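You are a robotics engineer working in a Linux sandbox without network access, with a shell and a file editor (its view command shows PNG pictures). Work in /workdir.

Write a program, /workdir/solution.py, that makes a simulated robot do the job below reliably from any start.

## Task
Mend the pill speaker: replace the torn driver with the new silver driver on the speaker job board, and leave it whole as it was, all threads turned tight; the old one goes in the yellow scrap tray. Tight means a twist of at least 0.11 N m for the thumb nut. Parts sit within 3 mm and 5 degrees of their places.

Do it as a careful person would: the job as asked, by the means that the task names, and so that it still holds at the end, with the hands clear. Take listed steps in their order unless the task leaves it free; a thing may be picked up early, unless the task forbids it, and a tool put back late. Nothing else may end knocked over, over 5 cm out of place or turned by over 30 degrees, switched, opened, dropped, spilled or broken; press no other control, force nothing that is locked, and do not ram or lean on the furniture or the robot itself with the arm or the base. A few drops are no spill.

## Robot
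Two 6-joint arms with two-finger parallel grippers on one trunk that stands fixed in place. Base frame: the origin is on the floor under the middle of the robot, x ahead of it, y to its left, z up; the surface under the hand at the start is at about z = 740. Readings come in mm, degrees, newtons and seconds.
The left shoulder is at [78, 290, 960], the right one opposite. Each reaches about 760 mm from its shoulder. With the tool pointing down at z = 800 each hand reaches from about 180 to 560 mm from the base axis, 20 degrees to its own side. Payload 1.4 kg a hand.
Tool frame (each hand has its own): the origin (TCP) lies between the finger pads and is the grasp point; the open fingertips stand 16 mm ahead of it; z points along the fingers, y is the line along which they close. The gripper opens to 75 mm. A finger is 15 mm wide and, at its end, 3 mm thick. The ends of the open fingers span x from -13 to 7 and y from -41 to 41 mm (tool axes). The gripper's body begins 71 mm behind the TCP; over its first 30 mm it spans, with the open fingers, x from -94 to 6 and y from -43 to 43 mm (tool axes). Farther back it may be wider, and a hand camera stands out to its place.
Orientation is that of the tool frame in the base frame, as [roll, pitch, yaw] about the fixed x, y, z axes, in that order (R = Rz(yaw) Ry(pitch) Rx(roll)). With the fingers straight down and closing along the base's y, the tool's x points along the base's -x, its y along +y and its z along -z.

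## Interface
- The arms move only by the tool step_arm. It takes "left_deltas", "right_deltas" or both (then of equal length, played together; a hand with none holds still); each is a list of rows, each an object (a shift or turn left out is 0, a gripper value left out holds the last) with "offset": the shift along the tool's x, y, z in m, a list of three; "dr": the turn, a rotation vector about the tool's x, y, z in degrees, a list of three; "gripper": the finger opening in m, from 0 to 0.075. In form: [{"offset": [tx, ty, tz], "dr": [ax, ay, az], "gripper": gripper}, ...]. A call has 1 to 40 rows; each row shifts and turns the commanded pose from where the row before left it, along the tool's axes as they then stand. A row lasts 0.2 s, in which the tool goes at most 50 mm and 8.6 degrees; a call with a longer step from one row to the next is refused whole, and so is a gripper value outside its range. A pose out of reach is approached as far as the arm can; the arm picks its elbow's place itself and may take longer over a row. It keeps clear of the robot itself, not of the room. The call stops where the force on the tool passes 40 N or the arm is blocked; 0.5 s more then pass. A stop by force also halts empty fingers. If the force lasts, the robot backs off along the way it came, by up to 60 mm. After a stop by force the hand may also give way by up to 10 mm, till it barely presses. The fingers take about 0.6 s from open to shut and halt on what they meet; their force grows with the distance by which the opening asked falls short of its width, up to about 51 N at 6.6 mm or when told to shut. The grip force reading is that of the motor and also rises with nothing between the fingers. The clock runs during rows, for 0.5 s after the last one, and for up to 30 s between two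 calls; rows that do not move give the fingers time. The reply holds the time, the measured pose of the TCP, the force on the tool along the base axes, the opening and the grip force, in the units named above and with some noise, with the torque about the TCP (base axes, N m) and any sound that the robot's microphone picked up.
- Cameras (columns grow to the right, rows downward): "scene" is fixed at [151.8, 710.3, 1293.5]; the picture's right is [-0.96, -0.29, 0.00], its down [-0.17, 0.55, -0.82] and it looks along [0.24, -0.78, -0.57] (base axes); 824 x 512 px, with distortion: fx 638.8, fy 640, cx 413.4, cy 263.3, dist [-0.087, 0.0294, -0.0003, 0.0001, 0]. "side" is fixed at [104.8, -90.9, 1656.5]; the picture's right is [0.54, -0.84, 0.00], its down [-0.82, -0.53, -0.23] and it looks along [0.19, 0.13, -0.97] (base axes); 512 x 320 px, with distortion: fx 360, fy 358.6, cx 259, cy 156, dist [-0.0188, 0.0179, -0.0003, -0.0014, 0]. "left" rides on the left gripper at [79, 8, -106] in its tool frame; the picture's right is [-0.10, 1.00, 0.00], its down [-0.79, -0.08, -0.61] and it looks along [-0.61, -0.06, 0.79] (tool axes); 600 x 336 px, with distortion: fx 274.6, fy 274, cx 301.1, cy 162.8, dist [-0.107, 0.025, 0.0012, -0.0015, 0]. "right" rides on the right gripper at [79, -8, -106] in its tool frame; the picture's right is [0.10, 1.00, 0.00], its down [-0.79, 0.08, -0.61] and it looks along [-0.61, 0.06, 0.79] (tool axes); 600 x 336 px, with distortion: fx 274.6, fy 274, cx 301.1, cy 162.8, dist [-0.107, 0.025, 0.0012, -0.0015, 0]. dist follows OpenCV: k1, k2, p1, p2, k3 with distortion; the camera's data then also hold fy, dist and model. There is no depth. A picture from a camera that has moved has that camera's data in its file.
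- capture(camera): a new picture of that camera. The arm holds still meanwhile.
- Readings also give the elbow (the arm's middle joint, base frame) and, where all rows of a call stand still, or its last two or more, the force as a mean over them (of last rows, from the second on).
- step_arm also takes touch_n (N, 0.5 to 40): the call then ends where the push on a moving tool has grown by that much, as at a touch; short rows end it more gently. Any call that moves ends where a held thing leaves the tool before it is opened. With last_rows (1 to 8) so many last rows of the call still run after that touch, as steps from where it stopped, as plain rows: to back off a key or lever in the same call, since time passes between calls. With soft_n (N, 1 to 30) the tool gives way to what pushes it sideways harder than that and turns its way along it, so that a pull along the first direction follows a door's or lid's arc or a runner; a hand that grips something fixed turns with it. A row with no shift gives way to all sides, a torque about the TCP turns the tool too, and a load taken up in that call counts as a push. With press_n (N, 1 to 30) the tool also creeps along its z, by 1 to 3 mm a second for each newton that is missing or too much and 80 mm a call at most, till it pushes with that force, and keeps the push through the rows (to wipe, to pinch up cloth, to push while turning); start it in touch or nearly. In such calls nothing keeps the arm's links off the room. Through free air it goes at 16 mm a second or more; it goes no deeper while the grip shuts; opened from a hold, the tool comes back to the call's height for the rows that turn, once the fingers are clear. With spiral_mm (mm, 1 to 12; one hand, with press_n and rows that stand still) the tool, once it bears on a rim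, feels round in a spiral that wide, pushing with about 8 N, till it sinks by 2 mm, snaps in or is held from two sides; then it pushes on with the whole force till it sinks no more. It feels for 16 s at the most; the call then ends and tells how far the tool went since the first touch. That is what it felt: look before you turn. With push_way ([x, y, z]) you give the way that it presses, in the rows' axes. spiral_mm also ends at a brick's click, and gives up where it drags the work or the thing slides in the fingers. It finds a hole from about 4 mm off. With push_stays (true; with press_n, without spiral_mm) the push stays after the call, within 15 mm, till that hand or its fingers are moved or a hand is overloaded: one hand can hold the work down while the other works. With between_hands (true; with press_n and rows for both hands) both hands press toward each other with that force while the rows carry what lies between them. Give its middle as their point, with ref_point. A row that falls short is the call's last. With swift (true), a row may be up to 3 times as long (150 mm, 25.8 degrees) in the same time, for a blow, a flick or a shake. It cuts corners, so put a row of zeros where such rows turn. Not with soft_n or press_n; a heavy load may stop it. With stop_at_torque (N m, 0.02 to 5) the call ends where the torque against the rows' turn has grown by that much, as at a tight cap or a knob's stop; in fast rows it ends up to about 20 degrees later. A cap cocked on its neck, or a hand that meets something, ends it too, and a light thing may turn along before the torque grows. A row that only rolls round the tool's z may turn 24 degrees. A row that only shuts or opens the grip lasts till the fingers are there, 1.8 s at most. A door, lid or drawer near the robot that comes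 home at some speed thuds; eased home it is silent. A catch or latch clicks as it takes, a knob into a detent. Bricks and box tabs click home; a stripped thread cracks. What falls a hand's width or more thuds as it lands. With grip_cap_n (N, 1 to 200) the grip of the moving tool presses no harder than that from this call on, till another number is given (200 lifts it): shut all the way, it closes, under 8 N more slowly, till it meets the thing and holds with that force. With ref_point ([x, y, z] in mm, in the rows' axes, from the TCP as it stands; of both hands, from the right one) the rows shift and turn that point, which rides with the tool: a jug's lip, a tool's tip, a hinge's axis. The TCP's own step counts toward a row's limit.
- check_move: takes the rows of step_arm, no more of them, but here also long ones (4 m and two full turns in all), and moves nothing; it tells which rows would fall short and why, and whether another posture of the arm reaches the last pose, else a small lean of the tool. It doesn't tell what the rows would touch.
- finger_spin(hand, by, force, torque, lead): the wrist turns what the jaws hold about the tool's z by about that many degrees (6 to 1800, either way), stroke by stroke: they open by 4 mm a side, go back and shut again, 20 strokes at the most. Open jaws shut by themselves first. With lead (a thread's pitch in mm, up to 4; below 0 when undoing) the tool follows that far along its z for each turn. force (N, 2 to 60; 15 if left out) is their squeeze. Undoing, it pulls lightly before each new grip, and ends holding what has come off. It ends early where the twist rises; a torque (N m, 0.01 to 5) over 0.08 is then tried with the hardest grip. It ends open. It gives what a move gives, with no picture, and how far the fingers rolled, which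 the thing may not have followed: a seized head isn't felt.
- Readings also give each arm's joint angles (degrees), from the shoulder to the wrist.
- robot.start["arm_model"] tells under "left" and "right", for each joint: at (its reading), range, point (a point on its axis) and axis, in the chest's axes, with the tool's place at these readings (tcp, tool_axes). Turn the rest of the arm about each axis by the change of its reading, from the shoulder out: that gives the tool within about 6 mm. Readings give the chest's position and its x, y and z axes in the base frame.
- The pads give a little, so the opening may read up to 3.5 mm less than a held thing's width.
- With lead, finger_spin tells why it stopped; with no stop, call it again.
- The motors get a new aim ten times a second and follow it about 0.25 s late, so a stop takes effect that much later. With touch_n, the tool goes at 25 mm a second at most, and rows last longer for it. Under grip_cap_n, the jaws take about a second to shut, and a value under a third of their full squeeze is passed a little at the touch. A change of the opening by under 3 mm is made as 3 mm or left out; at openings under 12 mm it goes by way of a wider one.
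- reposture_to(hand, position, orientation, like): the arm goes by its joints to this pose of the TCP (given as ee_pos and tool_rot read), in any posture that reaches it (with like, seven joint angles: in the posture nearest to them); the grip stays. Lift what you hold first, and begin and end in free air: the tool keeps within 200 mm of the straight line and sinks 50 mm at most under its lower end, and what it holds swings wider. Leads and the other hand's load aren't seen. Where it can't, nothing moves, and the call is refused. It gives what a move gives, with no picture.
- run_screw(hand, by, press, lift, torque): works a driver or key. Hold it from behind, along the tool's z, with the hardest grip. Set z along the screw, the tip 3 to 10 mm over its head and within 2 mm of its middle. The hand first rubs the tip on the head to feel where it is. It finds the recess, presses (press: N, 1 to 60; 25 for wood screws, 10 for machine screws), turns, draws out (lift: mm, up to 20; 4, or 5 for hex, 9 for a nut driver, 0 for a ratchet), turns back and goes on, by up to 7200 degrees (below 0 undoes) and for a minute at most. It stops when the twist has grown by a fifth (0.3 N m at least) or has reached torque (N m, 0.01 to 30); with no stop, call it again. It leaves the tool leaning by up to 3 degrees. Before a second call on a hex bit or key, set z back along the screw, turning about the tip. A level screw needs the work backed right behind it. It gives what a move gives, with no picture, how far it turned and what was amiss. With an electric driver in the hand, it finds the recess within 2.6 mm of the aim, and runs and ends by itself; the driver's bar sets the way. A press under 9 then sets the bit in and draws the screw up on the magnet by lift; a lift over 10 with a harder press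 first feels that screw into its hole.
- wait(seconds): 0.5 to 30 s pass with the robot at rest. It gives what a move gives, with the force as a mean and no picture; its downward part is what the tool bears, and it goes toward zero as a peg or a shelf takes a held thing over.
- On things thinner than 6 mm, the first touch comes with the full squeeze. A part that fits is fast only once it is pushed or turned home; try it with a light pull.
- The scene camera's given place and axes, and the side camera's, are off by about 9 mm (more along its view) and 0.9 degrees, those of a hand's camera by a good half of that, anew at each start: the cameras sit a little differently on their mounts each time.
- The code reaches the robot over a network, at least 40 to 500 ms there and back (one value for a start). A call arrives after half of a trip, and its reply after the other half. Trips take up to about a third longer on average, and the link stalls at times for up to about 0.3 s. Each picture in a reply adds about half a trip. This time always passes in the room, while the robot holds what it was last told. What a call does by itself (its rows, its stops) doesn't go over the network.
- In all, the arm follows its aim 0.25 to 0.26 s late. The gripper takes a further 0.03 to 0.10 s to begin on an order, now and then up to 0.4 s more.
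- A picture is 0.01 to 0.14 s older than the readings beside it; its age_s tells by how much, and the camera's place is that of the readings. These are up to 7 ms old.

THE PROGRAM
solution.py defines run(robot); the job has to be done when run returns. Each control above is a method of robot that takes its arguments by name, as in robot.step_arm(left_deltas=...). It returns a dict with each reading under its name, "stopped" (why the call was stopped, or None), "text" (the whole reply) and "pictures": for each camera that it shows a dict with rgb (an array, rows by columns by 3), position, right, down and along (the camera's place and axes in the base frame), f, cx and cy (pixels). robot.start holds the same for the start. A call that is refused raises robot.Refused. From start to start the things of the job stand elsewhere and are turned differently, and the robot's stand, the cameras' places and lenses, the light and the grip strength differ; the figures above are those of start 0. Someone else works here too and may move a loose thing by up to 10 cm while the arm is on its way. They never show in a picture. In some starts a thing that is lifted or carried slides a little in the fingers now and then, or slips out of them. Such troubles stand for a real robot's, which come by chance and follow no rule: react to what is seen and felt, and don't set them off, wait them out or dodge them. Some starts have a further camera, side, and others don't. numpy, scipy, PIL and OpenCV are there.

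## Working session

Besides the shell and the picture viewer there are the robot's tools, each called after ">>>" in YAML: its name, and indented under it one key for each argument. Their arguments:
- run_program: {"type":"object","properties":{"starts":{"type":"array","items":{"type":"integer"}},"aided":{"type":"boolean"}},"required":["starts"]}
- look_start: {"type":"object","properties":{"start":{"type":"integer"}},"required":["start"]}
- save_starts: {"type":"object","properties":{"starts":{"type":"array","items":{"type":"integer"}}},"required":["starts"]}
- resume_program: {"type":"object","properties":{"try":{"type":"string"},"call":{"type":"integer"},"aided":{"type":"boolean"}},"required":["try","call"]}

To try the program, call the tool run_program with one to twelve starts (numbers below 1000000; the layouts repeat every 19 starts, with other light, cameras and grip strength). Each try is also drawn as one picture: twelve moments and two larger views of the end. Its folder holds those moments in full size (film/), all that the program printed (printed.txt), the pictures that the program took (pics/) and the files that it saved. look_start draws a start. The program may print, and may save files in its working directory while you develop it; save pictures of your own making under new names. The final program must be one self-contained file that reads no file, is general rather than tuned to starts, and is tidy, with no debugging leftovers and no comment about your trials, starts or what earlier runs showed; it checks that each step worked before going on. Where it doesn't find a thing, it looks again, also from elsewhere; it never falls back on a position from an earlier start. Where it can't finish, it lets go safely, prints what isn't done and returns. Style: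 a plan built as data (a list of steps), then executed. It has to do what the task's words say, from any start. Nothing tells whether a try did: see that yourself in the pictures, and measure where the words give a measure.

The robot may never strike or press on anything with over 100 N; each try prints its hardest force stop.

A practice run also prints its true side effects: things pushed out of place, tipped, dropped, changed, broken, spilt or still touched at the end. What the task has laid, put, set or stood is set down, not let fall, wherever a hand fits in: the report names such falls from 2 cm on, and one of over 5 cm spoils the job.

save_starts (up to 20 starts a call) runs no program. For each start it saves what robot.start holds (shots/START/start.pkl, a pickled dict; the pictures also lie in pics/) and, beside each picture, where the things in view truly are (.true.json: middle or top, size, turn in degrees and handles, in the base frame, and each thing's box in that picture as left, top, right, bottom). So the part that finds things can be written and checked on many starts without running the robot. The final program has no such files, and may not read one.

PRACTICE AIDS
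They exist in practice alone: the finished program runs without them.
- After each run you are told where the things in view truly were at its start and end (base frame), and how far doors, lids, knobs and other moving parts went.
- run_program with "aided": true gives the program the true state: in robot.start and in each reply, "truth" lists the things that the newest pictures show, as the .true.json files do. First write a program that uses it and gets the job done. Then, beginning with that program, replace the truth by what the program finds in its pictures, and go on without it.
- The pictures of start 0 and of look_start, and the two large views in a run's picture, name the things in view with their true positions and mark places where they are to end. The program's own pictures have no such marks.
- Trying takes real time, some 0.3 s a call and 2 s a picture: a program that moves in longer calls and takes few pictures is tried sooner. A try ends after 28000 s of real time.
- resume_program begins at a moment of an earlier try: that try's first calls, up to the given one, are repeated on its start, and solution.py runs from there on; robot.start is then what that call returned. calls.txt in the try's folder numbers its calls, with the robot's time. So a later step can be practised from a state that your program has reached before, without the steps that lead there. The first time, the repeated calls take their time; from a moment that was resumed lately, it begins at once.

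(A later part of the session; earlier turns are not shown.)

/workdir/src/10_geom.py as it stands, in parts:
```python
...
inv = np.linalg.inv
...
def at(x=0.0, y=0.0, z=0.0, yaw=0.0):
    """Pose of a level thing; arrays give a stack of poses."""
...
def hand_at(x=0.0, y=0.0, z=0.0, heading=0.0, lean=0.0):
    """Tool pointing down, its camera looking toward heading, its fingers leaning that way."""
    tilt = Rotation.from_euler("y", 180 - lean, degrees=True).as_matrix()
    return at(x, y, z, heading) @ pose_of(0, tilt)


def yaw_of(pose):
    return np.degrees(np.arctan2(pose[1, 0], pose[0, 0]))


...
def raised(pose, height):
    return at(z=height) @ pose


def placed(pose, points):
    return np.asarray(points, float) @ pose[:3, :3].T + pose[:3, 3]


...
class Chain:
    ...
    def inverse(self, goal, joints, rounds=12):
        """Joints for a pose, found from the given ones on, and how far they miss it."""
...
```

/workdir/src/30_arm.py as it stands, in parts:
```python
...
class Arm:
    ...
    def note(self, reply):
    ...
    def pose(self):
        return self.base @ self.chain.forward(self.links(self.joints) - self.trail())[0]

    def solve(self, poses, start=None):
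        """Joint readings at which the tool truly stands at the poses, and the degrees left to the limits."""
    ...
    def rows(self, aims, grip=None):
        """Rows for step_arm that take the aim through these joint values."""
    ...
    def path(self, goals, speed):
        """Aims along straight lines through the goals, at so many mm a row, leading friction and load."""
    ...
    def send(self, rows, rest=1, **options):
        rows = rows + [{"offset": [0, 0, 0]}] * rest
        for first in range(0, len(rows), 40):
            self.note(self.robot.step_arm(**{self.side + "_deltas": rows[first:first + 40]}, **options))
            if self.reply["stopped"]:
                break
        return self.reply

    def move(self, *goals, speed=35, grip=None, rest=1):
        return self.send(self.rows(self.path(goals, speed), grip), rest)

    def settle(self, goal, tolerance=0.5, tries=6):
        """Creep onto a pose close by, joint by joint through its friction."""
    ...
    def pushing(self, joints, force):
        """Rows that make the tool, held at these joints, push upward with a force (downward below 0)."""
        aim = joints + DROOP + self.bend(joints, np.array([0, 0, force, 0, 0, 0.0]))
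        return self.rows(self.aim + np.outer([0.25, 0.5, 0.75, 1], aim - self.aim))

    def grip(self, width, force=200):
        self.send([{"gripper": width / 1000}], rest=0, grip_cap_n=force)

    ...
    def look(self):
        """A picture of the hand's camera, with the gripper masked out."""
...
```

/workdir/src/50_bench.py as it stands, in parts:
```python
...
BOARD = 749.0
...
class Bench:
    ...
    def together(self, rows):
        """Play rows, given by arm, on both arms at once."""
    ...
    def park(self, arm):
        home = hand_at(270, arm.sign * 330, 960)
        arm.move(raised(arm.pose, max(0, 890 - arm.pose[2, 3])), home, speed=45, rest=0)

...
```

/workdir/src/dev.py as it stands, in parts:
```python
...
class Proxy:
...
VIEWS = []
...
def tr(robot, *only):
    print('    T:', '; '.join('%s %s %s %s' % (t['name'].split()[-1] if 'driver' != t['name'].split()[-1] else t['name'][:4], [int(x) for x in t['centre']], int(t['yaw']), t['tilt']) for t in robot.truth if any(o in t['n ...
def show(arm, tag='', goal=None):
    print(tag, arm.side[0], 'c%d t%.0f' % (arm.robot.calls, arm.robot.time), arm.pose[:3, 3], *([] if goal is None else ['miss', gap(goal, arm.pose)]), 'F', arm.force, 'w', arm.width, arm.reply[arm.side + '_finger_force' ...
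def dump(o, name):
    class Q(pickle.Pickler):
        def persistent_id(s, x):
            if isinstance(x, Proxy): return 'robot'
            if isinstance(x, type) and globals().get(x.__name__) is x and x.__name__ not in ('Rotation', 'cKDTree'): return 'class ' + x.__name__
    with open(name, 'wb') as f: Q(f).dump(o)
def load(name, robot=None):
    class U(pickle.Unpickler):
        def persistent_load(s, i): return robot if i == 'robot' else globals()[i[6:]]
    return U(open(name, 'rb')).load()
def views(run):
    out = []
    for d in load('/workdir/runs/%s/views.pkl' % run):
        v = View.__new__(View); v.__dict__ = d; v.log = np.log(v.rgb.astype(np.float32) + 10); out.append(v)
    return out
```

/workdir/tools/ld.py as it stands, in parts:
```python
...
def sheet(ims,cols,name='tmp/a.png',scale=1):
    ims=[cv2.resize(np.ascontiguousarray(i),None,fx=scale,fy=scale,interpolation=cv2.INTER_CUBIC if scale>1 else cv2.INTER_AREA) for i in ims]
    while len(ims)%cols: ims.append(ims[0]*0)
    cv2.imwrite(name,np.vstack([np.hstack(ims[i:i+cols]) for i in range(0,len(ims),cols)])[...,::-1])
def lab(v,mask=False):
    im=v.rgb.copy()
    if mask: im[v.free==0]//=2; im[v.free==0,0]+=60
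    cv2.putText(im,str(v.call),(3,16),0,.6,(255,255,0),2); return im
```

```bash
cd /workdir && cat src/30_arm.py src/50_bench.py src/dev.py exp/e5.py tools/ld.py tools/build.py
```

```text
# ---------------------------------------------------------------- arms

FRICTION = np.array([0.38, 1.15, 0.85, 0.65, 0.6, 0.65])    # degrees a joint trails its aim
DROOP = np.array([-0.05, -0.2, -0.05, -0.05, 0, -0.05])
STIFFNESS = np.radians([80, 80, 80, 10, 10, 10])            # N m per degree
POSTURE = np.array([0, 30, 75, 72, 90, 0.0])
PLAY = np.array([0.17, 0.04, 0.02, 0.03, 0.06, 0.03])       # degrees a link trails its motor


def tool_reading(reply, side):
    return pose_of(reply[side + "_ee_pos"],
                   Rotation.from_euler("xyz", reply[side + "_tool_rot"], degrees=True).as_matrix())


def camera_reading(picture):
    axes = np.array([picture["right"], picture["down"], picture["along"]]).T
    return pose_of(picture["position"], Rotation.from_matrix(axes).as_matrix())


class Arm:
    """One arm: its readings, its calibration, and moves that allow for its soft joints."""

    def __init__(self, robot, side):
        start = robot.start
        self.robot, self.side, self.sign = robot, side, 1 if side == "left" else -1
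        self.chain = Chain(start["arm_model"][side], pose_of(start["chest position"], np.array(start["chest axes"]).T))
        self.set_errors(np.zeros((3, 6)))
        self.mount = self.given_mount = inv(tool_reading(start, side)) @ camera_reading(start["pictures"][side])
        self.load = np.zeros(6)
        self.note(start)
        self.aim = self.joints + DROOP

    def note(self, reply):
        self.reply = reply
        joints = np.array(reply[self.side + "_joint angles"])[Chain.USED]
        self.joints = self.chain.inverse(tool_reading(reply, self.side), joints)[0]
        if reply.get("stopped"):
            self.aim = self.joints
        self.width = reply[self.side + "_width"]
        self.force = np.array(reply.get(self.side + "_mean force", reply[self.side + "_contact_force"]))

    # -- where the links truly are

    def set_errors(self, errors):
        """Rows, each in units of its likely size: the joints' offsets, their sag, the shift of the arm's base."""
        self.errors = errors
        middle = at(400, 0, 800)
        self.base = middle @ nudged(np.eye(4), errors[2] * [20, 20, 20, 0.5, 0.5, 0.5]) @ inv(middle)

    def strain(self, joints):
        """How hard the wrist's weight bears on each joint, compared with the usual posture."""
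        pose, slope = self.chain.forward(joints)
        lever = pose[..., None, :3, :3] @ np.array([-44, 0, -110.0])
        weight = np.degrees(slope[..., 2, :]) + np.cross(np.swapaxes(slope[..., 3:, :], -1, -2), lever)[..., 2]
        return weight / 100 + [0, 4, 2.6, 0, 0, 0]

    def links(self, joints, strain=None):
        strain = self.strain(joints) if strain is None else strain
        return joints + self.errors[0] * [0.6, 0.7, 0.7, 3, 1.5, 3] + self.errors[1] * strain * 0.3

    def trail(self):
        return PLAY * np.clip((self.aim - self.joints) / 0.3, -1, 1)

    @property
    def pose(self):
        return self.base @ self.chain.forward(self.links(self.joints) - self.trail())[0]

    def solve(self, poses, start=None):
        """Joint readings at which the tool truly stands at the poses, and the degrees left to the limits."""
        if start is None:
            start = np.broadcast_to(POSTURE, poses.shape[:-2] + (6,)).copy()
            wrist = (poses @ [-44, 0, -190, 1])[..., :2] - self.chain.points[0, :2]
            bearing = np.degrees(np.arctan2(wrist[..., 1], wrist[..., 0]))
            start[..., 0] = bearing * self.chain.axes[0, 2]
            heading = np.degrees(np.arctan2(-poses[..., 0, 1], poses[..., 1, 1]))
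            start[..., 5] = wrapped(bearing - heading) * self.chain.axes[0, 2]
        links, miss = self.chain.inverse(inv(self.base) @ poses, start)
        joints = 2 * links - self.links(links)
        joints += links - self.links(joints)
        room = np.minimum(joints - self.chain.low, self.chain.high - joints)
        room[..., 2] -= 15
        return joints, np.where(miss < 0.5, room.min(-1), -90)

    # -- moving

    def bend(self, joints, load):
        """How far the aim must lead the joints for the tool to give a force (N) and a torque (N m)."""
        slope = self.chain.forward(joints)[1]
        return np.einsum("...ij,i->...j", slope, load * np.r_[[np.degrees(1e-3)] * 3, 1, 1, 1]) / STIFFNESS

    def rows(self, aims, grip=None):
        """Rows for step_arm that take the aim through these joint values."""
        rows, poses = [], self.chain.forward(np.vstack([self.aim, aims]))[0]
        for before, after in zip(poses, poses[1:]):
            whole = gap(before, after)
            parts = int(max(norm(whole[:3]) / 48, norm(whole[3:]) / 8.3)) + 1
            for part in range(parts):
                axes = nudged(before, whole * part / parts)[:3, :3]
                rows.append({"offset": (whole[:3] @ axes / parts / 1000).tolist(),
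                             "dr": (whole[3:] @ axes / parts).tolist()})
        if grip is not None:
            rows[0]["gripper"] = grip / 1000
        self.aim = aims[-1]
        return rows

    def path(self, goals, speed):
        """Aims along straight lines through the goals, at so many mm a row, leading friction and load."""
        poses = [self.pose]
        for goal in goals:
            start, whole = poses[-1], gap(poses[-1], goal)
            count = int(max(norm(whole[:3]) / speed, norm(whole[3:]) / min(7, speed / 3))) + 1
            poses += [nudged(start, whole * (k + 1) / count) for k in range(count)]
        joints, room = self.solve(np.array(poses))
        if room[1:].min() < -60 or room[-1] < 0:
            raise Trouble(f"the {self.side} arm can't reach {poses[-1][:3, 3].round()}")
        pace = np.diff(joints, axis=0)
        way = np.clip(pace / (0.002 * speed), -1, 1)
        aims = np.vstack([joints[:1], joints[1:]]) + np.vstack([way[:1], way]) * (FRICTION + PLAY)
        aims += DROOP + self.bend(joints, self.load)
        return np.clip(aims, self.chain.low + 0.5, self.chain.high - 0.5)

    def send(self, rows, rest=1, **options):
        rows = rows + [{"offset": [0, 0, 0]}] * rest
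        for first in range(0, len(rows), 40):
            self.note(self.robot.step_arm(**{self.side + "_deltas": rows[first:first + 40]}, **options))
            if self.reply["stopped"]:
                break
        return self.reply

    def move(self, *goals, speed=35, grip=None, rest=1):
        return self.send(self.rows(self.path(goals, speed), grip), rest)

    def settle(self, goal, tolerance=0.5, tries=6):
        """Creep onto a pose close by, joint by joint through its friction."""
        target, last = self.solve(goal, self.joints)[0], np.zeros(6)
        for _ in range(tries):
            miss = gap(self.pose, goal)
            if norm(miss[:3]) < tolerance and norm(miss[3:]) < tolerance:
                break
            error = target - self.joints + self.trail()
            way = np.where(abs(error) > 0.06, np.sign(error), 0)
            fresh = target + DROOP + self.bend(target, self.load) + way * (0.85 * FRICTION + PLAY)
            aim = np.where(way == 0, self.aim, np.where(way == last, self.aim + error, fresh))
            last = np.where(way == 0, last, way)
            self.send(self.rows(np.array([(self.aim + aim) / 2, aim])))
        return gap(self.pose, goal)

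    def pushing(self, joints, force):
        """Rows that make the tool, held at these joints, push upward with a force (downward below 0)."""
        aim = joints + DROOP + self.bend(joints, np.array([0, 0, force, 0, 0, 0.0]))
        return self.rows(self.aim + np.outer([0.25, 0.5, 0.75, 1], aim - self.aim))

    def grip(self, width, force=200):
        self.send([{"gripper": width / 1000}], rest=0, grip_cap_n=force)

    # -- looking

    def look(self):
        """A picture of the hand's camera, with the gripper masked out."""
        picture = self.robot.capture(camera=self.side)["pictures"][self.side]
        self.joints = self.chain.inverse(camera_reading(picture) @ inv(self.given_mount), self.joints)[0]
        tool = self.pose
        view = View(picture, tool @ self.mount)
        view.tool, view.joints, view.trail, view.arm = tool, self.joints, self.trail(), self.side
        outline = np.vstack([FINGER, [[5, 0, -50], [5, 30, -62], [-55, 25, -62]]]) + [0, self.width / 2, 0]
        for side in (1, -1):
            view.hide(placed(tool, outline[:7] * [1, side, 1]))
            view.hide(placed(tool, outline[[0, 1, 6, 7, 8, 9, 10]] * [1, side, 1]))
        view.free[258:, 100:500] = 0
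        return view


# ---------------------------------------------------------------- the bench

BOARD = 749.0
GRILLE_TOP = 809.0


def viewpoint(target, heading, lean, distance):
    """The tool pose whose camera sees the target above the fingers, from that distance."""
    pose = hand_at(heading=heading, lean=lean)
    return at(*(np.asarray(target) - pose[:3, :3] @ ([79, 0, -106] + distance * np.array([-0.37, 0, 0.93])))) @ pose


class Bench:
    def __init__(self, robot):
        self.robot = robot
        self.left, self.right = Arm(robot, "left"), Arm(robot, "right")
        self.arms = (self.left, self.right)
        self.speaker = None
        self.sightings, self.stands = [], []

    def bearing(self, arm, point):
        way = np.asarray(point)[:2] - arm.chain.points[0, :2]
        return np.degrees(np.arctan2(way[1], way[0]))

    def together(self, rows):
        """Play rows, given by arm, on both arms at once."""
        length = max(len(part) for part in rows.values()) + 2
        reply = self.robot.step_arm(**{arm.side + "_deltas": part + [{"offset": [0, 0, 0]}] * (length - len(part))
                                       for arm, part in rows.items()})
        for arm in self.arms:
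            arm.note(reply)
        return reply

    def park(self, arm):
        home = hand_at(270, arm.sign * 330, 960)
        arm.move(raised(arm.pose, max(0, 890 - arm.pose[2, 3])), home, speed=45, rest=0)

    def learn_camera(self, arm):
        """Find where the camera sits on its hand, from the fingers' outlines against the room."""
        for attempt in range(3):
            shots = []
            for width in (35, 75):
                views = []
                for k in (0, 1) if width == 35 else (1, 0):
                    arm.move(hand_at(360, arm.sign * (220 + 40 * k), 1080 + 20 * k,
                                     arm.sign * (5 + 10 * k + 20 * attempt), 62 + 6 * k + 8 * attempt),
                             speed=45, grip=width, rest=3)
                    views.append(arm.look())
                views[0].rgb = np.maximum(views[0].rgb, views[1].rgb)
                shots.append((views[0], arm.width))
            mount, agree = fit_mount(shots, arm.mount)
            if agree > 0.75:
                arm.mount = mount
                return
        raise Trouble(f"the {arm.side} camera doesn't show its fingers clearly")

    def calibrate(self):
        """Fit the joints' errors of both arms and the speaker's places to all sightings of the grille."""
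        groups = [(arm, [np.array(column) for column in zip(*[s[1:] for s in self.sightings if s[0] == arm.side])])
                  for arm in self.arms]
        groups = [(arm, columns, arm.strain(columns[0])) for arm, columns in groups if columns]
        count = 18 * len(groups)

        def misses(values):
            x, y, yaw = values[count:].reshape(-1, 3).T
            result, tops = [values[:count]], at(x, y, GRILLE_TOP, yaw)
            for (arm, columns, strain), errors in zip(groups, values[:count].reshape(-1, 3, 6)):
                joints, trail, stand, seen, weight = columns
                arm.set_errors(errors)
                tools = arm.base @ arm.chain.forward(arm.links(joints, strain) - trail)[0]
                result.append((weight @ gap(seen, inv(tools @ arm.mount) @ tops[stand])[..., None]).ravel())
                result.append((tools - arm.chain.forward(joints)[0])[:, :3, 3].mean(0) / 7)
            return np.concatenate(result)

        start = np.concatenate([arm.errors.ravel() for arm, _, _ in groups] + self.stands)
        values = least_squares(misses, start, loss="soft_l1", f_scale=3, x_scale="jac", max_nfev=20).x
        misses(values)
        self.stands = list(values[count:].reshape(-1, 3))
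        x, y, yaw = self.stands[-1]
        self.speaker = at(x, y, BOARD, yaw)

    def sight(self, arm):
        """Look at the grille on the speaker, and take what is seen into the calibration."""
        view = arm.look()
        found = sight_grille(view, raised(self.speaker, GRILLE_TOP - BOARD))
        if found is None:
            return False
        seen, weight = found
        top = view.pose @ seen
        if abs(wrapped(yaw_of(top) - yaw_of(self.speaker))) > 90:
            seen = seen @ at(yaw=180)
            top = view.pose @ seen
        known = sum(s[0] == arm.side for s in self.sightings) >= 3
        if not self.stands or norm(top[:2, 3] - self.speaker[:2, 3]) > (4 if known else 45):
            self.stands.append(np.r_[top[:2, 3], yaw_of(top)])
        self.sightings.append((arm.side, view.joints, view.trail, len(self.stands) - 1, seen, weight))
        self.calibrate()
        return True

    def learn_arm(self, arm):
        """Look at the grille from several sides."""
        seen = 0
        for swing, lean, distance, along in ((0, 10, 190, 0), (-50, 0, 170, 25), (-80, 15, 190, -25), (-30, 26, 170, 0),
                                             (25, -5, 170, -25), (80, 0, 175, 20), (55, 22, 200, 0)):
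            target = placed(self.speaker, [along, 0, GRILLE_TOP - BOARD])
            heading = self.bearing(arm, target) + arm.sign * swing
            if abs(wrapped(heading - yaw_of(self.speaker), 180)) < 45:
                target = placed(at(*placed(self.speaker, [0, 0, GRILLE_TOP - BOARD]), heading), [-35, 0, 0])
            for more in (0, 12, 24):
                pose = viewpoint(target, heading, lean + more, distance)
                pose = raised(pose, max(0, GRILLE_TOP + 40 - pose[2, 3]))
                if arm.solve(pose)[1] > 6:
                    if norm(pose[:2, 3] - arm.pose[:2, 3]) > 150:
                        arm.move(raised(pose, 40), speed=45, rest=0)
                    arm.move(pose, rest=2)
                    seen += self.sight(arm)
                    break
        if seen < 3:
            raise Trouble(f"the {arm.side} camera doesn't find the grille")


# ---------------------------------------------------------------- development only
import pickle, io, zlib, traceback
np.set_printoptions(precision=1, suppress=True, linewidth=200)
class Proxy:
    def __init__(s, robot, calls=0):
        s.r, s.start, s.Refused, s.calls, s.log, s.truth, s.time = robot, robot.start, robot.Refused, calls, [], {}, 0
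        s.keep(robot.start)
    def keep(s, rep):
        s.time = rep.get('time', s.time)
        if rep.get('truth'): s.truth = rep['truth']
    def __getattr__(s, name):
        if name.startswith('__') or name == 'r': raise AttributeError(name)
        f = getattr(s.r, name)
        def call(**kw):
            s.calls += 1
            rep = f(**kw); s.keep(rep)
            if rep.get('stopped') or rep.get('sound'): print('   !', s.calls, name, rep.get('stopped'), rep.get('sound'))
            return rep
        return call
VIEWS = []
_look = Arm.look
def look(self):
    v = _look(self); v.call = self.robot.calls; v.truth = self.robot.truth; v.width = self.width
    VIEWS.append({k: x for k, x in v.__dict__.items() if k != 'log'}); return v
Arm.look = look
def tru(robot, name, near=None):
    c = [t for t in robot.truth if name in t['name']]
    if near is not None: c.sort(key=lambda t: norm(np.array(t['centre'][:2]) - near[:2]))
    return c[0] if c else None
def tr(robot, *only):
    print('    T:', '; '.join('%s %s %s %s' % (t['name'].split()[-1] if 'driver' != t['name'].split()[-1] else t['name'][:4], [int(x) for x in t['centre']], int(t['yaw']), t['tilt']) for t in robot.truth if any(o in t['name'] for o in only)))
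def show(arm, tag='', goal=None):
    print(tag, arm.side[0], 'c%d t%.0f' % (arm.robot.calls, arm.robot.time), arm.pose[:3, 3], *([] if goal is None else ['miss', gap(goal, arm.pose)]), 'F', arm.force, 'w', arm.width, arm.reply[arm.side + '_finger_force'])
def dump(o, name):
    class Q(pickle.Pickler):
        def persistent_id(s, x):
            if isinstance(x, Proxy): return 'robot'
            if isinstance(x, type) and globals().get(x.__name__) is x and x.__name__ not in ('Rotation', 'cKDTree'): return 'class ' + x.__name__
    with open(name, 'wb') as f: Q(f).dump(o)
def load(name, robot=None):
    class U(pickle.Unpickler):
        def persistent_load(s, i): return robot if i == 'robot' else globals()[i[6:]]
    return U(open(name, 'rb')).load()
def views(run):
    out = []
    for d in load('/workdir/runs/%s/views.pkl' % run):
        v = View.__new__(View); v.__dict__ = d; v.log = np.log(v.rgb.astype(np.float32) + 10); out.append(v)
    return out
def run(robot):
    robot = Proxy(robot, 61); b = load('/workdir/runs/013_start0/prepull.pkl', robot); L, R = b.arms
    try:
        S = b.speaker
        hold = S @ hand_at(-35, 0, 17, 0, 36); pull = S @ hand_at(35, 0, 51, 180, 45)
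        R.grip(0); L.grip(0)
        qr, ql, z0 = R.joints, L.joints, L.pose[2, 3]
        for F in range(8, 32, 3):
            b.together({R: R.pushing(qr, -min(F + 8, 33)), L: L.pushing(ql, F)})
            print(F, 'L', gap(pull, L.pose), L.force)
            if L.pose[2, 3] > z0 + 7: break
        b.together({R: R.pushing(qr, 0), L: L.pushing(L.joints, 3)}); show(L, 'relaxed', pull)
        R.grip(75); R.move(S @ at(-45, 0, 30) @ inv(S) @ hold, S @ at(-90, 0, 110) @ inv(S) @ hold, speed=15); b.park(R); show(L, 'alone', pull)
        L.move(raised(pull, 55), speed=8); show(L, 'lifted', raised(pull, 55)); robot.capture(camera='scene'); tr(robot, 'housing', 'grille')
        there = at(215, 250, BOARD - 22, 90) @ inv(S) @ pull
        L.move(raised(there, 75), speed=25); L.move(raised(there, 15), speed=15); L.move(raised(there, -3), speed=5); show(L, 'set', there)
        L.grip(75); L.move(raised(there, 70), speed=15); robot.capture(camera='scene'); tr(robot, 'housing', 'grille')
        head = yaw_of(S) - 90
        nut = hand_at(*placed(S, [93, 0, 62]), head)
        L.move(raised(nut, 90), speed=45); L.move(raised(nut, 40), grip=36, speed=15); L.look()
        L.move(raised(nut, 15), speed=8); L.look(); L.move(nut, speed=8); show(L, 'nut', nut); L.settle(nut); show(L, 'nut', nut); L.look()
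        dump(b, 'atnut.pkl'); print('checkpoint', robot.calls, L.joints)
        for k in range(2):
            rep = robot.finger_spin(hand='left', by=-360, force=20, lead=-1.0); L.note(rep); show(L, 'spun', nut)
            print([l for l in rep['text'].split('\n') if not l.startswith(('right', 'chest', 'left_'))], L.joints); L.look(); tr(robot, 'housing', 'nut')
    finally:
        dump(VIEWS, 'views.pkl')
import glob
for f in sorted(glob.glob('/workdir/src/[0-9]*.py'))+['/workdir/src/dev.py']: exec(compile(open(f).read(),f,'exec'))
np.set_printoptions(precision=2)
def sheet(ims,cols,name='tmp/a.png',scale=1):
    ims=[cv2.resize(np.ascontiguousarray(i),None,fx=scale,fy=scale,interpolation=cv2.INTER_CUBIC if scale>1 else cv2.INTER_AREA) for i in ims]
    while len(ims)%cols: ims.append(ims[0]*0)
    cv2.imwrite(name,np.vstack([np.hstack(ims[i:i+cols]) for i in range(0,len(ims),cols)])[...,::-1])
def lab(v,mask=False):
    im=v.rgb.copy()
    if mask: im[v.free==0]//=2; im[v.free==0,0]+=60
    cv2.putText(im,str(v.call),(3,16),0,.6,(255,255,0),2); return im
import sys,glob
# build.py exp-file | dev | final
parts=sorted(glob.glob('/workdir/src/[0-9]*.py'))
if sys.argv[1]!='final': parts+=['/workdir/src/dev.py',sys.argv[1]]
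open('/workdir/solution.py','w').write(''.join(open(p).read() for p in parts))
import py_compile; py_compile.compile('/workdir/solution.py',doraise=True)
```

View /workdir/start0/pics/000_scene.png

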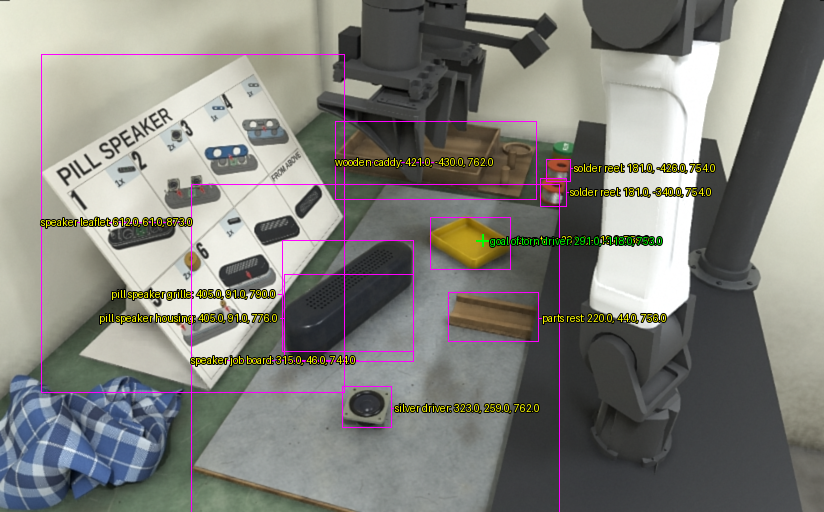

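```bash
cd /workdir && cat exp/e3.py && cat runs/014_start0/printed.txt | tail -30; ls runs/014_start0 runs/014_start0/pics; cat tools/mont.py
```

```text
def run(robot):
    robot = Proxy(robot, 48); b = load('/workdir/runs/010_start0/cal.pkl', robot); L, R = b.arms
    st = pickle.load(open('/workdir/shots/0/start.pkl', 'rb'))
    for a in b.arms: a.given_mount = inv(tool_reading(st, a.side)) @ camera_reading(st['pictures'][a.side])
    try:
        S = b.speaker
        hold = S @ hand_at(-35, 0, 17, 0, 36); pull = S @ hand_at(35, 0, 51, 180, 45)
        R.move(raised(hold, 90), speed=45); R.move(raised(hold, 62), speed=15); show(R, 'hover', raised(hold, 62))
        R.move(hold, speed=12); show(R, 'hold', hold); R.settle(hold, 1.2); show(R, 'hold', hold)
        L.move(raised(pull, 70), speed=45); L.move(raised(pull, 35), speed=15); L.move(pull, speed=12); show(L, 'pull', pull); L.settle(pull, 1.2); show(L, 'pull', pull)
        dump(b, 'prepull.pkl'); print('checkpoint', robot.calls)
        R.grip(0); L.grip(0); show(R); show(L); robot.capture(camera='scene'); tr(robot, 'housing', 'grille')
        qr, ql, z0 = R.joints, L.joints, L.pose[2, 3]
        for F in range(4, 38, 3):
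            b.together({R: R.pushing(qr, -min(F + 12, 38)), L: L.pushing(ql, F)})
            print(F, 'L', gap(pull, L.pose), L.force, L.width, 'R', gap(hold, R.pose), R.force, R.width)
            if L.pose[2, 3] > z0 + 22: break
        robot.capture(camera='scene'); tr(robot, 'housing', 'grille')
        dump(b, 'pulled.pkl'); print('checkpoint', robot.calls)
    finally:
        dump(VIEWS, 'views.pkl')
8 L [ 0.8  1.   0.2  0.   0.  -0.1] [ 2.8 -0.9 -3.9]
11 L [ 0.4  0.2  0.1  0.   0.  -0.2] [ 3.2 -0.2 -6.8]
14 L [ 0.5  0.4  5.6 -0.2 -0.1  0. ] [ 1.3  0.1 -8.5]
17 L [ 0.5  0.9 11.7 -0.3  0.2  0.3] [ 0.7 -0.6 -9.4]
relaxed l c68 t116 [421.  127.8 811.5] miss [ 0.3  1.3 11.5  0.1  0.1  0.4] F [ 0.8 -0.7 -2.6] w 57.1 50.3
alone l c71 t124 [421.  127.8 811.5] miss [ 0.3  1.3 11.5  0.1  0.1  0.4] F [ 0.8 -0.7 -2.6] w 57.1 50.3
lifted l c72 t127 [419.7 126.4 851.3] miss [-1.  -0.1 -3.7 -0.1  0.4 -0. ] F [ 0.6  1.1 -3.5] w 57.1 51.0
    T: housing [405, 91, 776] -109 0; grille [404, 91, 840] -109 3
Traceback (most recent call last):
  File "solution.py", line 673, in run
    L.move(raised(there, 75), speed=25); L.move(raised(there, 15), speed=15); L.move(raised(there, -3), speed=5); show(L, 'set', there)
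    ~~~~~~^^^^^^^^^^^^^^^^^^^^^^^^^^^^^
  File "solution.py", line 447, in move
    return self.send(self.rows(self.path(goals, speed), grip), rest)
                               ~~~~~~~~~^^^^^^^^^^^^^^
  File "solution.py", line 431, in path
    raise Trouble(f"the {self.side} arm can't reach {poses[-1][:3, 3].round()}")
<run_path>.Trouble: the left arm can't reach [215. 285. 853.]
runs/014_start0:
calls.txt
film
film.png
pics
printed.txt
solution.py
views.pkl

runs/014_start0/pics:
095_scene.json
095_scene.png
import sys,cv2,numpy as np,glob,os
# usage: mont.py out cols scale files...
out,cols,scale=sys.argv[1],int(sys.argv[2]),float(sys.argv[3])
ims=[]
for f in sys.argv[4:]:
    im=cv2.imread(f)
    if ims and im.shape!=sh: im=cv2.resize(im,(sh[1],sh[0]),interpolation=cv2.INTER_AREA)
    sh=im.shape
    im=cv2.resize(im,None,fx=scale,fy=scale,interpolation=cv2.INTER_CUBIC if scale>1 else cv2.INTER_AREA)
    cv2.putText(im,os.path.basename(f)[:-4],(3,14),0,0.5,(0,255,255),1)
    ims.append(im)
while len(ims)%cols: ims.append(ims[0]*0)
cv2.imwrite(out,np.vstack([np.hstack(ims[i:i+cols]) for i in range(0,len(ims),cols)]))
```

```bash
cd /workdir && cat > tools/t4.py <<'EOF'
exec(open('tools/ld.py').read())
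b=load('runs/013_start0/prepull.pkl'); L,R=b.arms; S=b.speaker
pull = S @ hand_at(35, 0, 51, 180, 45)
print(S[:3,3],yaw_of(S))
for x,y,yaw in [(225,225,110),(225,225,100),(215,230,120),(230,220,90),(230,240,100),(400,300,90),(400,290,130),(240,-150,90),(310,60,71)]:
    there = at(x, y, BOARD - 22, yaw) @ inv(S) @ pull
    print(x,y,yaw,*L.solve(there),L.solve(raised(there,75))[1])
EOF
python tools/t4.py
```

```text
[409.05  93.52 749.  ] 70.51001956583785
225 225 110 [-14.76   0.45 166.73  13.24  46.62 -81.23] -6.731076672524523 2.9705994187928297
225 225 100 [-14.72   7.16 159.23  24.04  46.68 -95.37] 0.7671470956106532 8.981228039945705
215 230 120 [-16.74  -8.91 175.05   6.5   47.82 -70.1 ] -15.045877606811047 -3.067000393409131
230 220 90 [ -11.69   13.13  151.7    32.34   47.72 -105.05] 8.304359715954405 12.7397221806756
230 240 100 [ -19.08    9.99  155.93   28.82   47.27 -101.47] 4.070349828219179 11.717537426822304
400 300 90 [ -18.14   42.99   99.97   59.7    49.43 -113.6 ] 4.3987844710147925 4.309005854448998
400 290 130 [-15.88  22.44 138.12   2.28  51.04 -56.04] 21.88277046805868 27.542887043496393
240 -150 90 [ 60.19  34.74 118.86 -10.68  70.54 -20.1 ] 41.137899936546034 45.24084574052952
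310 60 71 [ 23.26  30.6  121.31  28.82  46.45 -82.61] 35.39104648094188 35.240681760695736
```

```bash
cd /workdir && sed -i 's/at(215, 250, BOARD - 22, 90)/at(230, 220, BOARD - 22, 90)/' exp/e5.py && python tools/build.py exp/e5.py
```

```text
(no output)
```

>>> resume_program:
  try: "013_start0"
  call: 61
  aided: true

```text
start 0: the program ran to its end; ended at 162 s after 35 calls; force stops 0; side effects: none; picture: runs/015_start0/film.png
truly, at the start (base frame, mm): pill speaker housing middle [405.0, 91.0, 776.0], turned -109.0 degrees; silver driver middle [323.0, 259.0, 762.0], turned -83.0 degrees; pill speaker grille middle [405.0, 91.0, 790.0], turned -109.0 degrees; yellow scrap tray top [291.0, -118.0, 753.0], turned 148.0 degrees; scrap tray middle [291.0, -118.0, 759.0], turned -32.0 degrees; speaker job board middle [315.0, 46.0, 744.0], turned -89.0 degrees; parts rest middle [220.0, 44.0, 756.0], turned -89.0 degrees; solder reel middle [181.0, -340.0, 754.0], turned -85.0 degrees; speaker leaflet middle [612.0, 61.0, 873.0], turned -90.0 degrees; solder reel middle [181.0, -426.0, 754.0], turned -94.0 degrees; wooden caddy middle [421.0, -430.0, 762.0], turned -90.0 degrees
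truly, at the end (base frame, mm): pill speaker housing middle [405.0, 91.0, 776.0], turned -109.0 degrees; silver driver middle [323.0, 259.0, 762.0], turned -83.0 degrees; silver driver middle [390.0, 46.0, 775.0], turned -109.0 degrees; driver gasket middle [405.0, 91.0, 787.0], turned -109.0 degrees; clamp plate middle [405.0, 91.0, 796.0], turned -109.0 degrees; thumb nut middle [436.0, 179.0, 799.0], turned -109.0 degrees; thumb nut middle [375.0, 3.0, 799.0], turned -109.0 degrees; pill speaker grille middle [215.0, 217.0, 768.0], turned -90.0 degrees; torn driver middle [421.0, 137.0, 775.0], turned -109.0 degrees; yellow scrap tray top [291.0, -118.0, 753.0], turned 148.0 degrees; speaker leaflet middle [612.0, 61.0, 873.0], turned -90.0 degrees; solder reel middle [181.0, -340.0, 754.0], turned -85.0 degrees; solder reel middle [181.0, -426.0, 754.0], turned -94.0 degrees; wooden caddy middle [421.0, -430.0, 762.0], turned -90.0 degrees; flux tin middle [181.0, -510.0, 755.0], turned -90.0 degrees; scrap tray middle [291.0, -118.0, 759.0], turned -32.0 degrees
8 L [ 0.6  0.9 -0.1  0.   0.  -0.1] [ 1.9 -0.7 -3.8]
11 L [ 0.6  0.7  0.   0.   0.  -0.1] [ 1.5 -0.1 -6.6]
14 L [ 0.4  0.2  4.6 -0.2 -0.  -0. ] [ 1.3  0.2 -6.9]
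17 L [ 0.5  0.6 11.8 -0.3  0.2  0.2] [ 1.  -0.2 -9.1]
relaxed l c68 t116 [420.9 127.7 811.3] miss [ 0.1  1.2 11.3  0.1  0.3  0.2] F [-0.8 -0.6 -3.1] w 57.1 50.9
alone l c71 t124 [420.9 127.7 811.3] miss [ 0.1  1.2 11.3  0.1  0.3  0.2] F [-0.8 -0.6 -3.1] w 57.1 50.9
lifted l c72 t127 [419.6 126.4 851.6] miss [-1.2 -0.1 -3.4 -0.2  0.4 -0. ] F [-0.6  0.1 -3.1] w 57.1 50.8
    T: housing [405, 91, 776] -109 0; grille [404, 91, 840] -109 3
set l c76 t134 [220.  253.8 826.4] miss [-10.   -1.2  48.4   0.    1.7   0.1] F [1.2 1.2 1.2] w 57.1 50.7
    T: housing [405, 91, 776] -109 0; grille [215, 217, 768] -90 0
nut l c85 t145 [427.6 180.7 950.8] miss [-12.4  -0.5 139.8  -0.5   0.1  -1.7] F [ 0.2  1.4 -1.2] w 36.0 0.2
nut l c91 t155 [502.9 160.4 963.3] miss [ 62.9 -20.8 152.3  -6.5 -18.3  -0.3] F [-0.4 -0.8 -2.1] w 36.0 0.1
checkpoint 92 [17.3 40.3 53.7 70.7 90.6 -0.4]
   ! 93 finger_spin the jaws are shut, and hold nothing None
spun l c93 t159 [501.5 163.2 962.9] miss [ 61.4 -18.  151.9  -6.2 -17.8   0.1] F [ 0.7 -0.4 -1.2] w 0.7 0.0
['time: 158.9', 'fingers rolled: 0.0', 'strokes: 0', 'stopped: the jaws are shut, and hold nothing'] [17.3 40.3 53.5 71.3 90.5 -0.2]
    T: housing [405, 91, 776] -109 0; nut [436, 179, 799] -109 0
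   ! 95 finger_spin the jaws are shut, and hold nothing None
spun l c95 t161 [501.6 163.3 963.1] miss [ 61.5 -17.9 152.1  -6.2 -17.9   0.2] F [ 0.3 -0.5 -1.1] w 0.7 0.1
['time: 161.4', 'fingers rolled: 0.0', 'strokes: 0', 'stopped: the jaws are shut, and hold nothing'] [17.2 40.2 53.6 71.1 90.6 -0.1]
    T: housing [405, 91, 776] -109 0; nut [436, 179, 799] -109 0
```

```bash
cd /workdir && cat > exp/e6.py <<'EOF'
def short(rep): return [l for l in rep['text'].split('\n') if not l.startswith(('right_', 'chest', 'left_'))]
def run(robot):
    robot = Proxy(robot, 61); b = load('/workdir/runs/013_start0/prepull.pkl', robot); L, R = b.arms
    try:
        S = b.speaker
        hold = S @ hand_at(-35, 0, 17, 0, 36); pull = S @ hand_at(35, 0, 51, 180, 45)
        R.grip(0); L.grip(0)
        qr, ql, z0 = R.joints, L.joints, L.pose[2, 3]
        for F in range(8, 32, 3):
            b.together({R: R.pushing(qr, -min(F + 8, 33)), L: L.pushing(ql, F)})
            if L.pose[2, 3] > z0 + 7: break
        b.together({R: R.pushing(qr, 0), L: L.pushing(L.joints, 3)})
        R.grip(75); R.move(S @ at(-45, 0, 30) @ inv(S) @ hold, S @ at(-90, 0, 110) @ inv(S) @ hold, speed=15); b.park(R)
        L.move(raised(pull, 55), speed=8)
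        there = at(230, 220, BOARD - 22, 90) @ inv(S) @ pull
        aim = L.aim; rows = L.rows(L.path([raised(there, 75), there], 30)); L.aim = aim
        print(len(rows), robot.check_move(left_deltas=rows)['text'])
        there = at(410, 300, BOARD - 22, 130) @ inv(S) @ pull
        L.move(raised(there, 75), speed=25); L.move(raised(there, 15), speed=15); L.move(raised(there, -3), speed=5); show(L, 'set', there)
        L.grip(75); L.move(raised(there, 70), speed=15); robot.capture(camera='scene'); tr(robot, 'housing', 'grille')
        # reposture test with the right arm
        for goal in (hand_at(300, -250, 950, 10, 5), hand_at(330, -200, 930, 20, 10), hand_at(330, -200, 925, 20, 10)):
            q = R.chain.inverse(goal, R.joints)[0]; t = robot.time
            rep = robot.reposture_to(hand='right', position=goal[:3, 3].tolist(), orientation=Rotation.from_matrix(goal[:3, :3]).as_euler('xyz', degrees=True).tolist(), like=np.insert(q, 2, 0).tolist())
            R.note(rep); np.set_printoptions(precision=2); print('repo', robot.time - t, R.joints - q, short(rep)); R.aim = q
            for s in (1, -1):
                q1 = q + s * 3; R.send(R.rows(q + np.outer([.25, .5, .75, 1], q1 - q)), rest=2); print('  lag', R.aim - R.joints)
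            np.set_printoptions(precision=1)
        head = yaw_of(S) - 90
        nut = hand_at(*placed(S, [93, 0, 62]), head)
        L.move(raised(nut, 90), speed=45); L.move(raised(nut, 40), grip=36, speed=15); L.look()
        L.move(raised(nut, 15), speed=8); L.look(); L.move(nut, speed=8); show(L, 'nut', nut); L.settle(nut); show(L, 'nut', nut); L.look()
        dump(b, 'atnut.pkl'); print('checkpoint', robot.calls, L.joints)
        for k in range(2):
            rep = robot.finger_spin(hand='left', by=-360, force=20, lead=-1.0); L.note(rep); show(L, 'spun', nut)
            print(short(rep), L.joints); L.look(); tr(robot, 'housing', 'nut')
    finally:
        dump(VIEWS, 'views.pkl')
EOF
python tools/build.py exp/e6.py
```

```text
(no output)
```

>>> resume_program:
  try: "013_start0"
  call: 61
  aided: true

```text
start 0: the program ran to its end; ended at 226 s after 44 calls; force stops 0; side effects: none; picture: runs/016_start0/film.png
truly, at the start (base frame, mm): pill speaker housing middle [405.0, 91.0, 776.0], turned -109.0 degrees; silver driver middle [323.0, 259.0, 762.0], turned -83.0 degrees; pill speaker grille middle [405.0, 91.0, 790.0], turned -109.0 degrees; yellow scrap tray top [291.0, -118.0, 753.0], turned 148.0 degrees; scrap tray middle [291.0, -118.0, 759.0], turned -32.0 degrees; speaker job board middle [315.0, 46.0, 744.0], turned -89.0 degrees; parts rest middle [220.0, 44.0, 756.0], turned -89.0 degrees; solder reel middle [181.0, -340.0, 754.0], turned -85.0 degrees; speaker leaflet middle [612.0, 61.0, 873.0], turned -90.0 degrees; solder reel middle [181.0, -426.0, 754.0], turned -94.0 degrees; wooden caddy middle [421.0, -430.0, 762.0], turned -90.0 degrees
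truly, at the end (base frame, mm): pill speaker housing middle [400.0, 87.0, 776.0], turned -108.0 degrees; silver driver middle [323.0, 259.0, 762.0], turned -83.0 degrees; silver driver middle [386.0, 41.0, 775.0], turned -108.0 degrees; driver gasket middle [400.0, 87.0, 787.0], turned -108.0 degrees; clamp plate middle [400.0, 87.0, 796.0], turned -108.0 degrees; thumb nut middle [429.0, 175.0, 799.0], turned -108.0 degrees; thumb nut middle [372.0, -2.0, 799.0], turned -108.0 degrees; pill speaker grille middle [396.0, 307.0, 768.0], turned -49.0 degrees; torn driver middle [415.0, 132.0, 775.0], turned -108.0 degrees; yellow scrap tray top [291.0, -118.0, 753.0], turned 148.0 degrees; speaker leaflet middle [612.0, 61.0, 873.0], turned -90.0 degrees; speaker job board middle [315.0, 46.0, 744.0], turned -89.0 degrees; scrap tray middle [291.0, -118.0, 759.0], turned -32.0 degrees; blue cloth middle [597.0, 384.0, 762.0], its own corners [[616.0, 322.0, 741.0], [536.0, 291.0, 758.0], [568.0, 447.0, 741.0], [738.0, 339.0, 760.0]], 19% lying open; parts rest middle [220.0, 44.0, 756.0], turned -89.0 degrees; solder reel middle [181.0, -340.0, 754.0], turned -85.0 degrees
12 left hand would fall short: row 12 (row 12: the arm would meet the robot's body; short by 20.0 mm and 0.0 degrees; no clear posture reaches the last pose from here; it does with the tool turned by [-2.0, 11.0, -10.0] degrees about the base axes)
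set l c76 t134 [386.8 323.  778.8] miss [-0.7 -3.8  0.8 -1.4 -0.5 -0.5] F [-1.4  2.5  5.5] w 57.1 50.7
    T: housing [405, 91, 776] -109 0; grille [404, 292, 768] -50 0
repo 1.5999999999999943 [-0.22 -0.37 -0.65  1.21  0.18 -1.42] ['time: 138.9']
  lag [0.28 0.87 0.51 0.45 0.68 0.57]
  lag [-0.36 -0.7  -0.87 -0.76 -0.77 -0.49]
repo 1.0999999999999943 [-0.16 -0.4  -0.41  1.22 -1.35 -0.85] ['time: 144.1']
  lag [0.26 0.57 0.83 0.47 0.6  0.26]
  lag [-0.29 -0.74 -0.96 -0.67 -0.91 -0.58]
repo 1.0 [-0.4  -0.51 -0.52 -0.56 -1.17 -0.88] ['time: 149.2']
  lag [0.03 0.58 0.65 0.34 0.61 0.22]
  lag [-0.16 -0.61 -1.21 -0.65 -0.75 -0.36]
nut l c94 t162 [438.3 181.9 809. ] miss [-1.8  0.7 -2.   0.1  0.4  0.2] F [3.5 0.3 2.6] w 35.9 0.1
nut l c100 t170 [442.5 182.  811.1] miss [ 2.4  0.8  0.1 -0.1 -0.6 -0. ] F [-3.2  0.  -0.1] w 36.0 0.1
checkpoint 101 [17.5 48.3 75.  60.2 91.5 -0.3]
   ! 102 finger_spin the grip shut on nothing None
spun l c102 t223 [456.5 184.1 794.2] miss [ 16.4   2.9 -16.8  -0.7  -2.   54.6] F [-0.5  0.2  0.5] w 0.0 30.7
['time: 223.4', 'fingers rolled: -4.0', 'strokes: 1', 'stopped: the grip shut on nothing'] [12.5 48.1 79.4 54.9 92.  49.2]
    T: housing [400, 87, 776] -108 0; nut [429, 175, 799] -108 0; nut [372, -2, 799] -108 0
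   ! 104 finger_spin the jaws are shut, and hold nothing None
spun l c104 t226 [456.4 184.2 794.2] miss [ 16.3   3.  -16.8  -0.7  -2.   54.6] F [-0.6  0.   0.6] w 0.0 31.4
['time: 226.0', 'fingers rolled: 0.0', 'strokes: 0', 'stopped: the jaws are shut, and hold nothing'] [12.5 48.  79.5 54.9 92.  49.2]
    T: housing [400, 87, 776] -108 0; nut [429, 175, 799] -108 0; nut [372, -2, 799] -108 0
```

```bash
cd /workdir
cat > tools/vs.py <<'EOF'
# vs.py run cols scale [calls...]  -> tmp/a.png
import sys
exec(open('tools/ld.py').read())
vs=views(sys.argv[1]); want=[int(a) for a in sys.argv[4:]]
print([v.call for v in vs])
sheet([lab(v) for v in vs if not want or v.call in want],int(sys.argv[2]),scale=float(sys.argv[3]))
EOF
python tools/vs.py 016_start0 2 1.3; tail -8 runs/016_start0/calls.txt | cut -c1-300
```

```text
[91, 93, 101, 103, 105]
98 167.7 s step_arm
99 169.1 s step_arm
100 170.4 s step_arm
101 170.7 s capture
102 223.4 s finger_spin
103 223.6 s capture
104 226.0 s finger_spin
105 226.2 s capture
```

View /workdir/tmp/a.png

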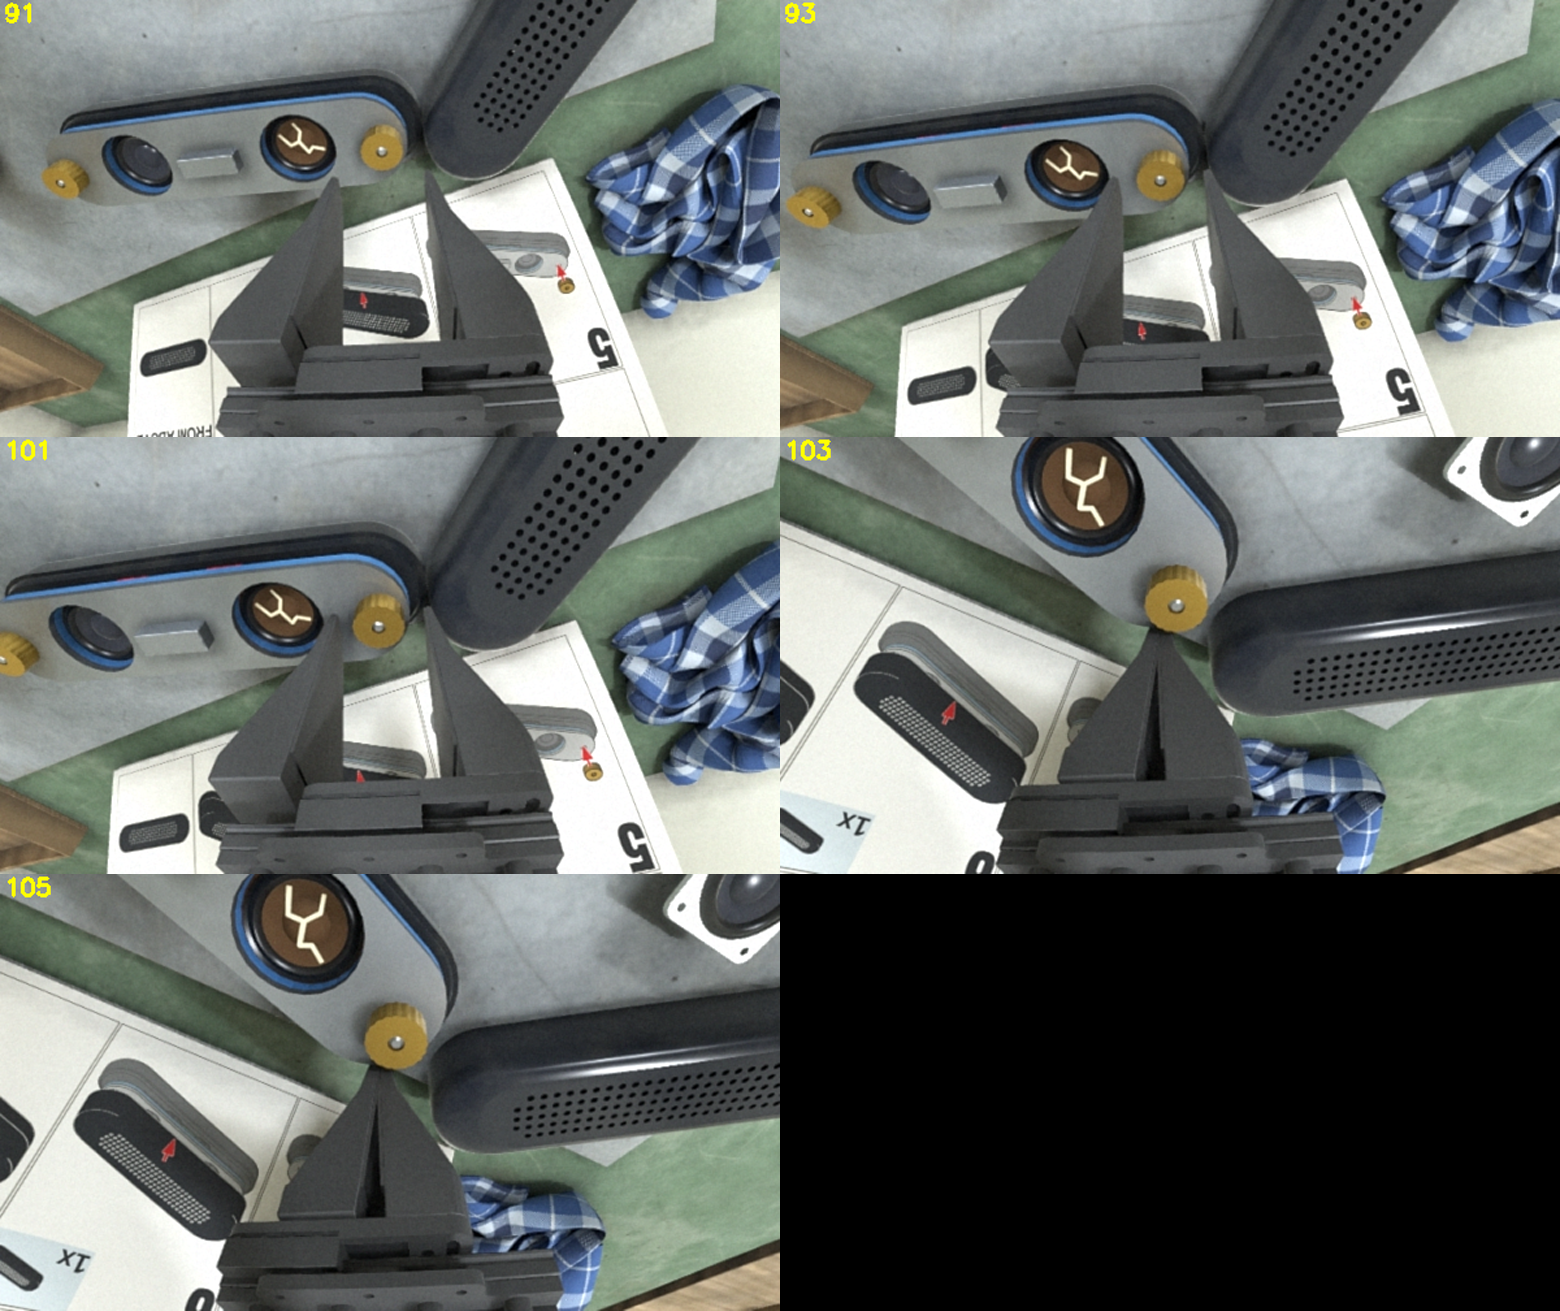

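```bash
cd /workdir && ls runs/016_start0/film; python - <<'EOF'
import cv2,glob
print(cv2.imread('runs/016_start0/film.png').shape)
EOF
```

```text
00_102s.png
01_108s.png
02_114s.png
03_121s.png
04_127s.png
05_134s.png
06_138s.png
07_146s.png
08_156s.png
09_165s.png
10_223s.png
11_226s.png
(1000, 1280, 3)
```

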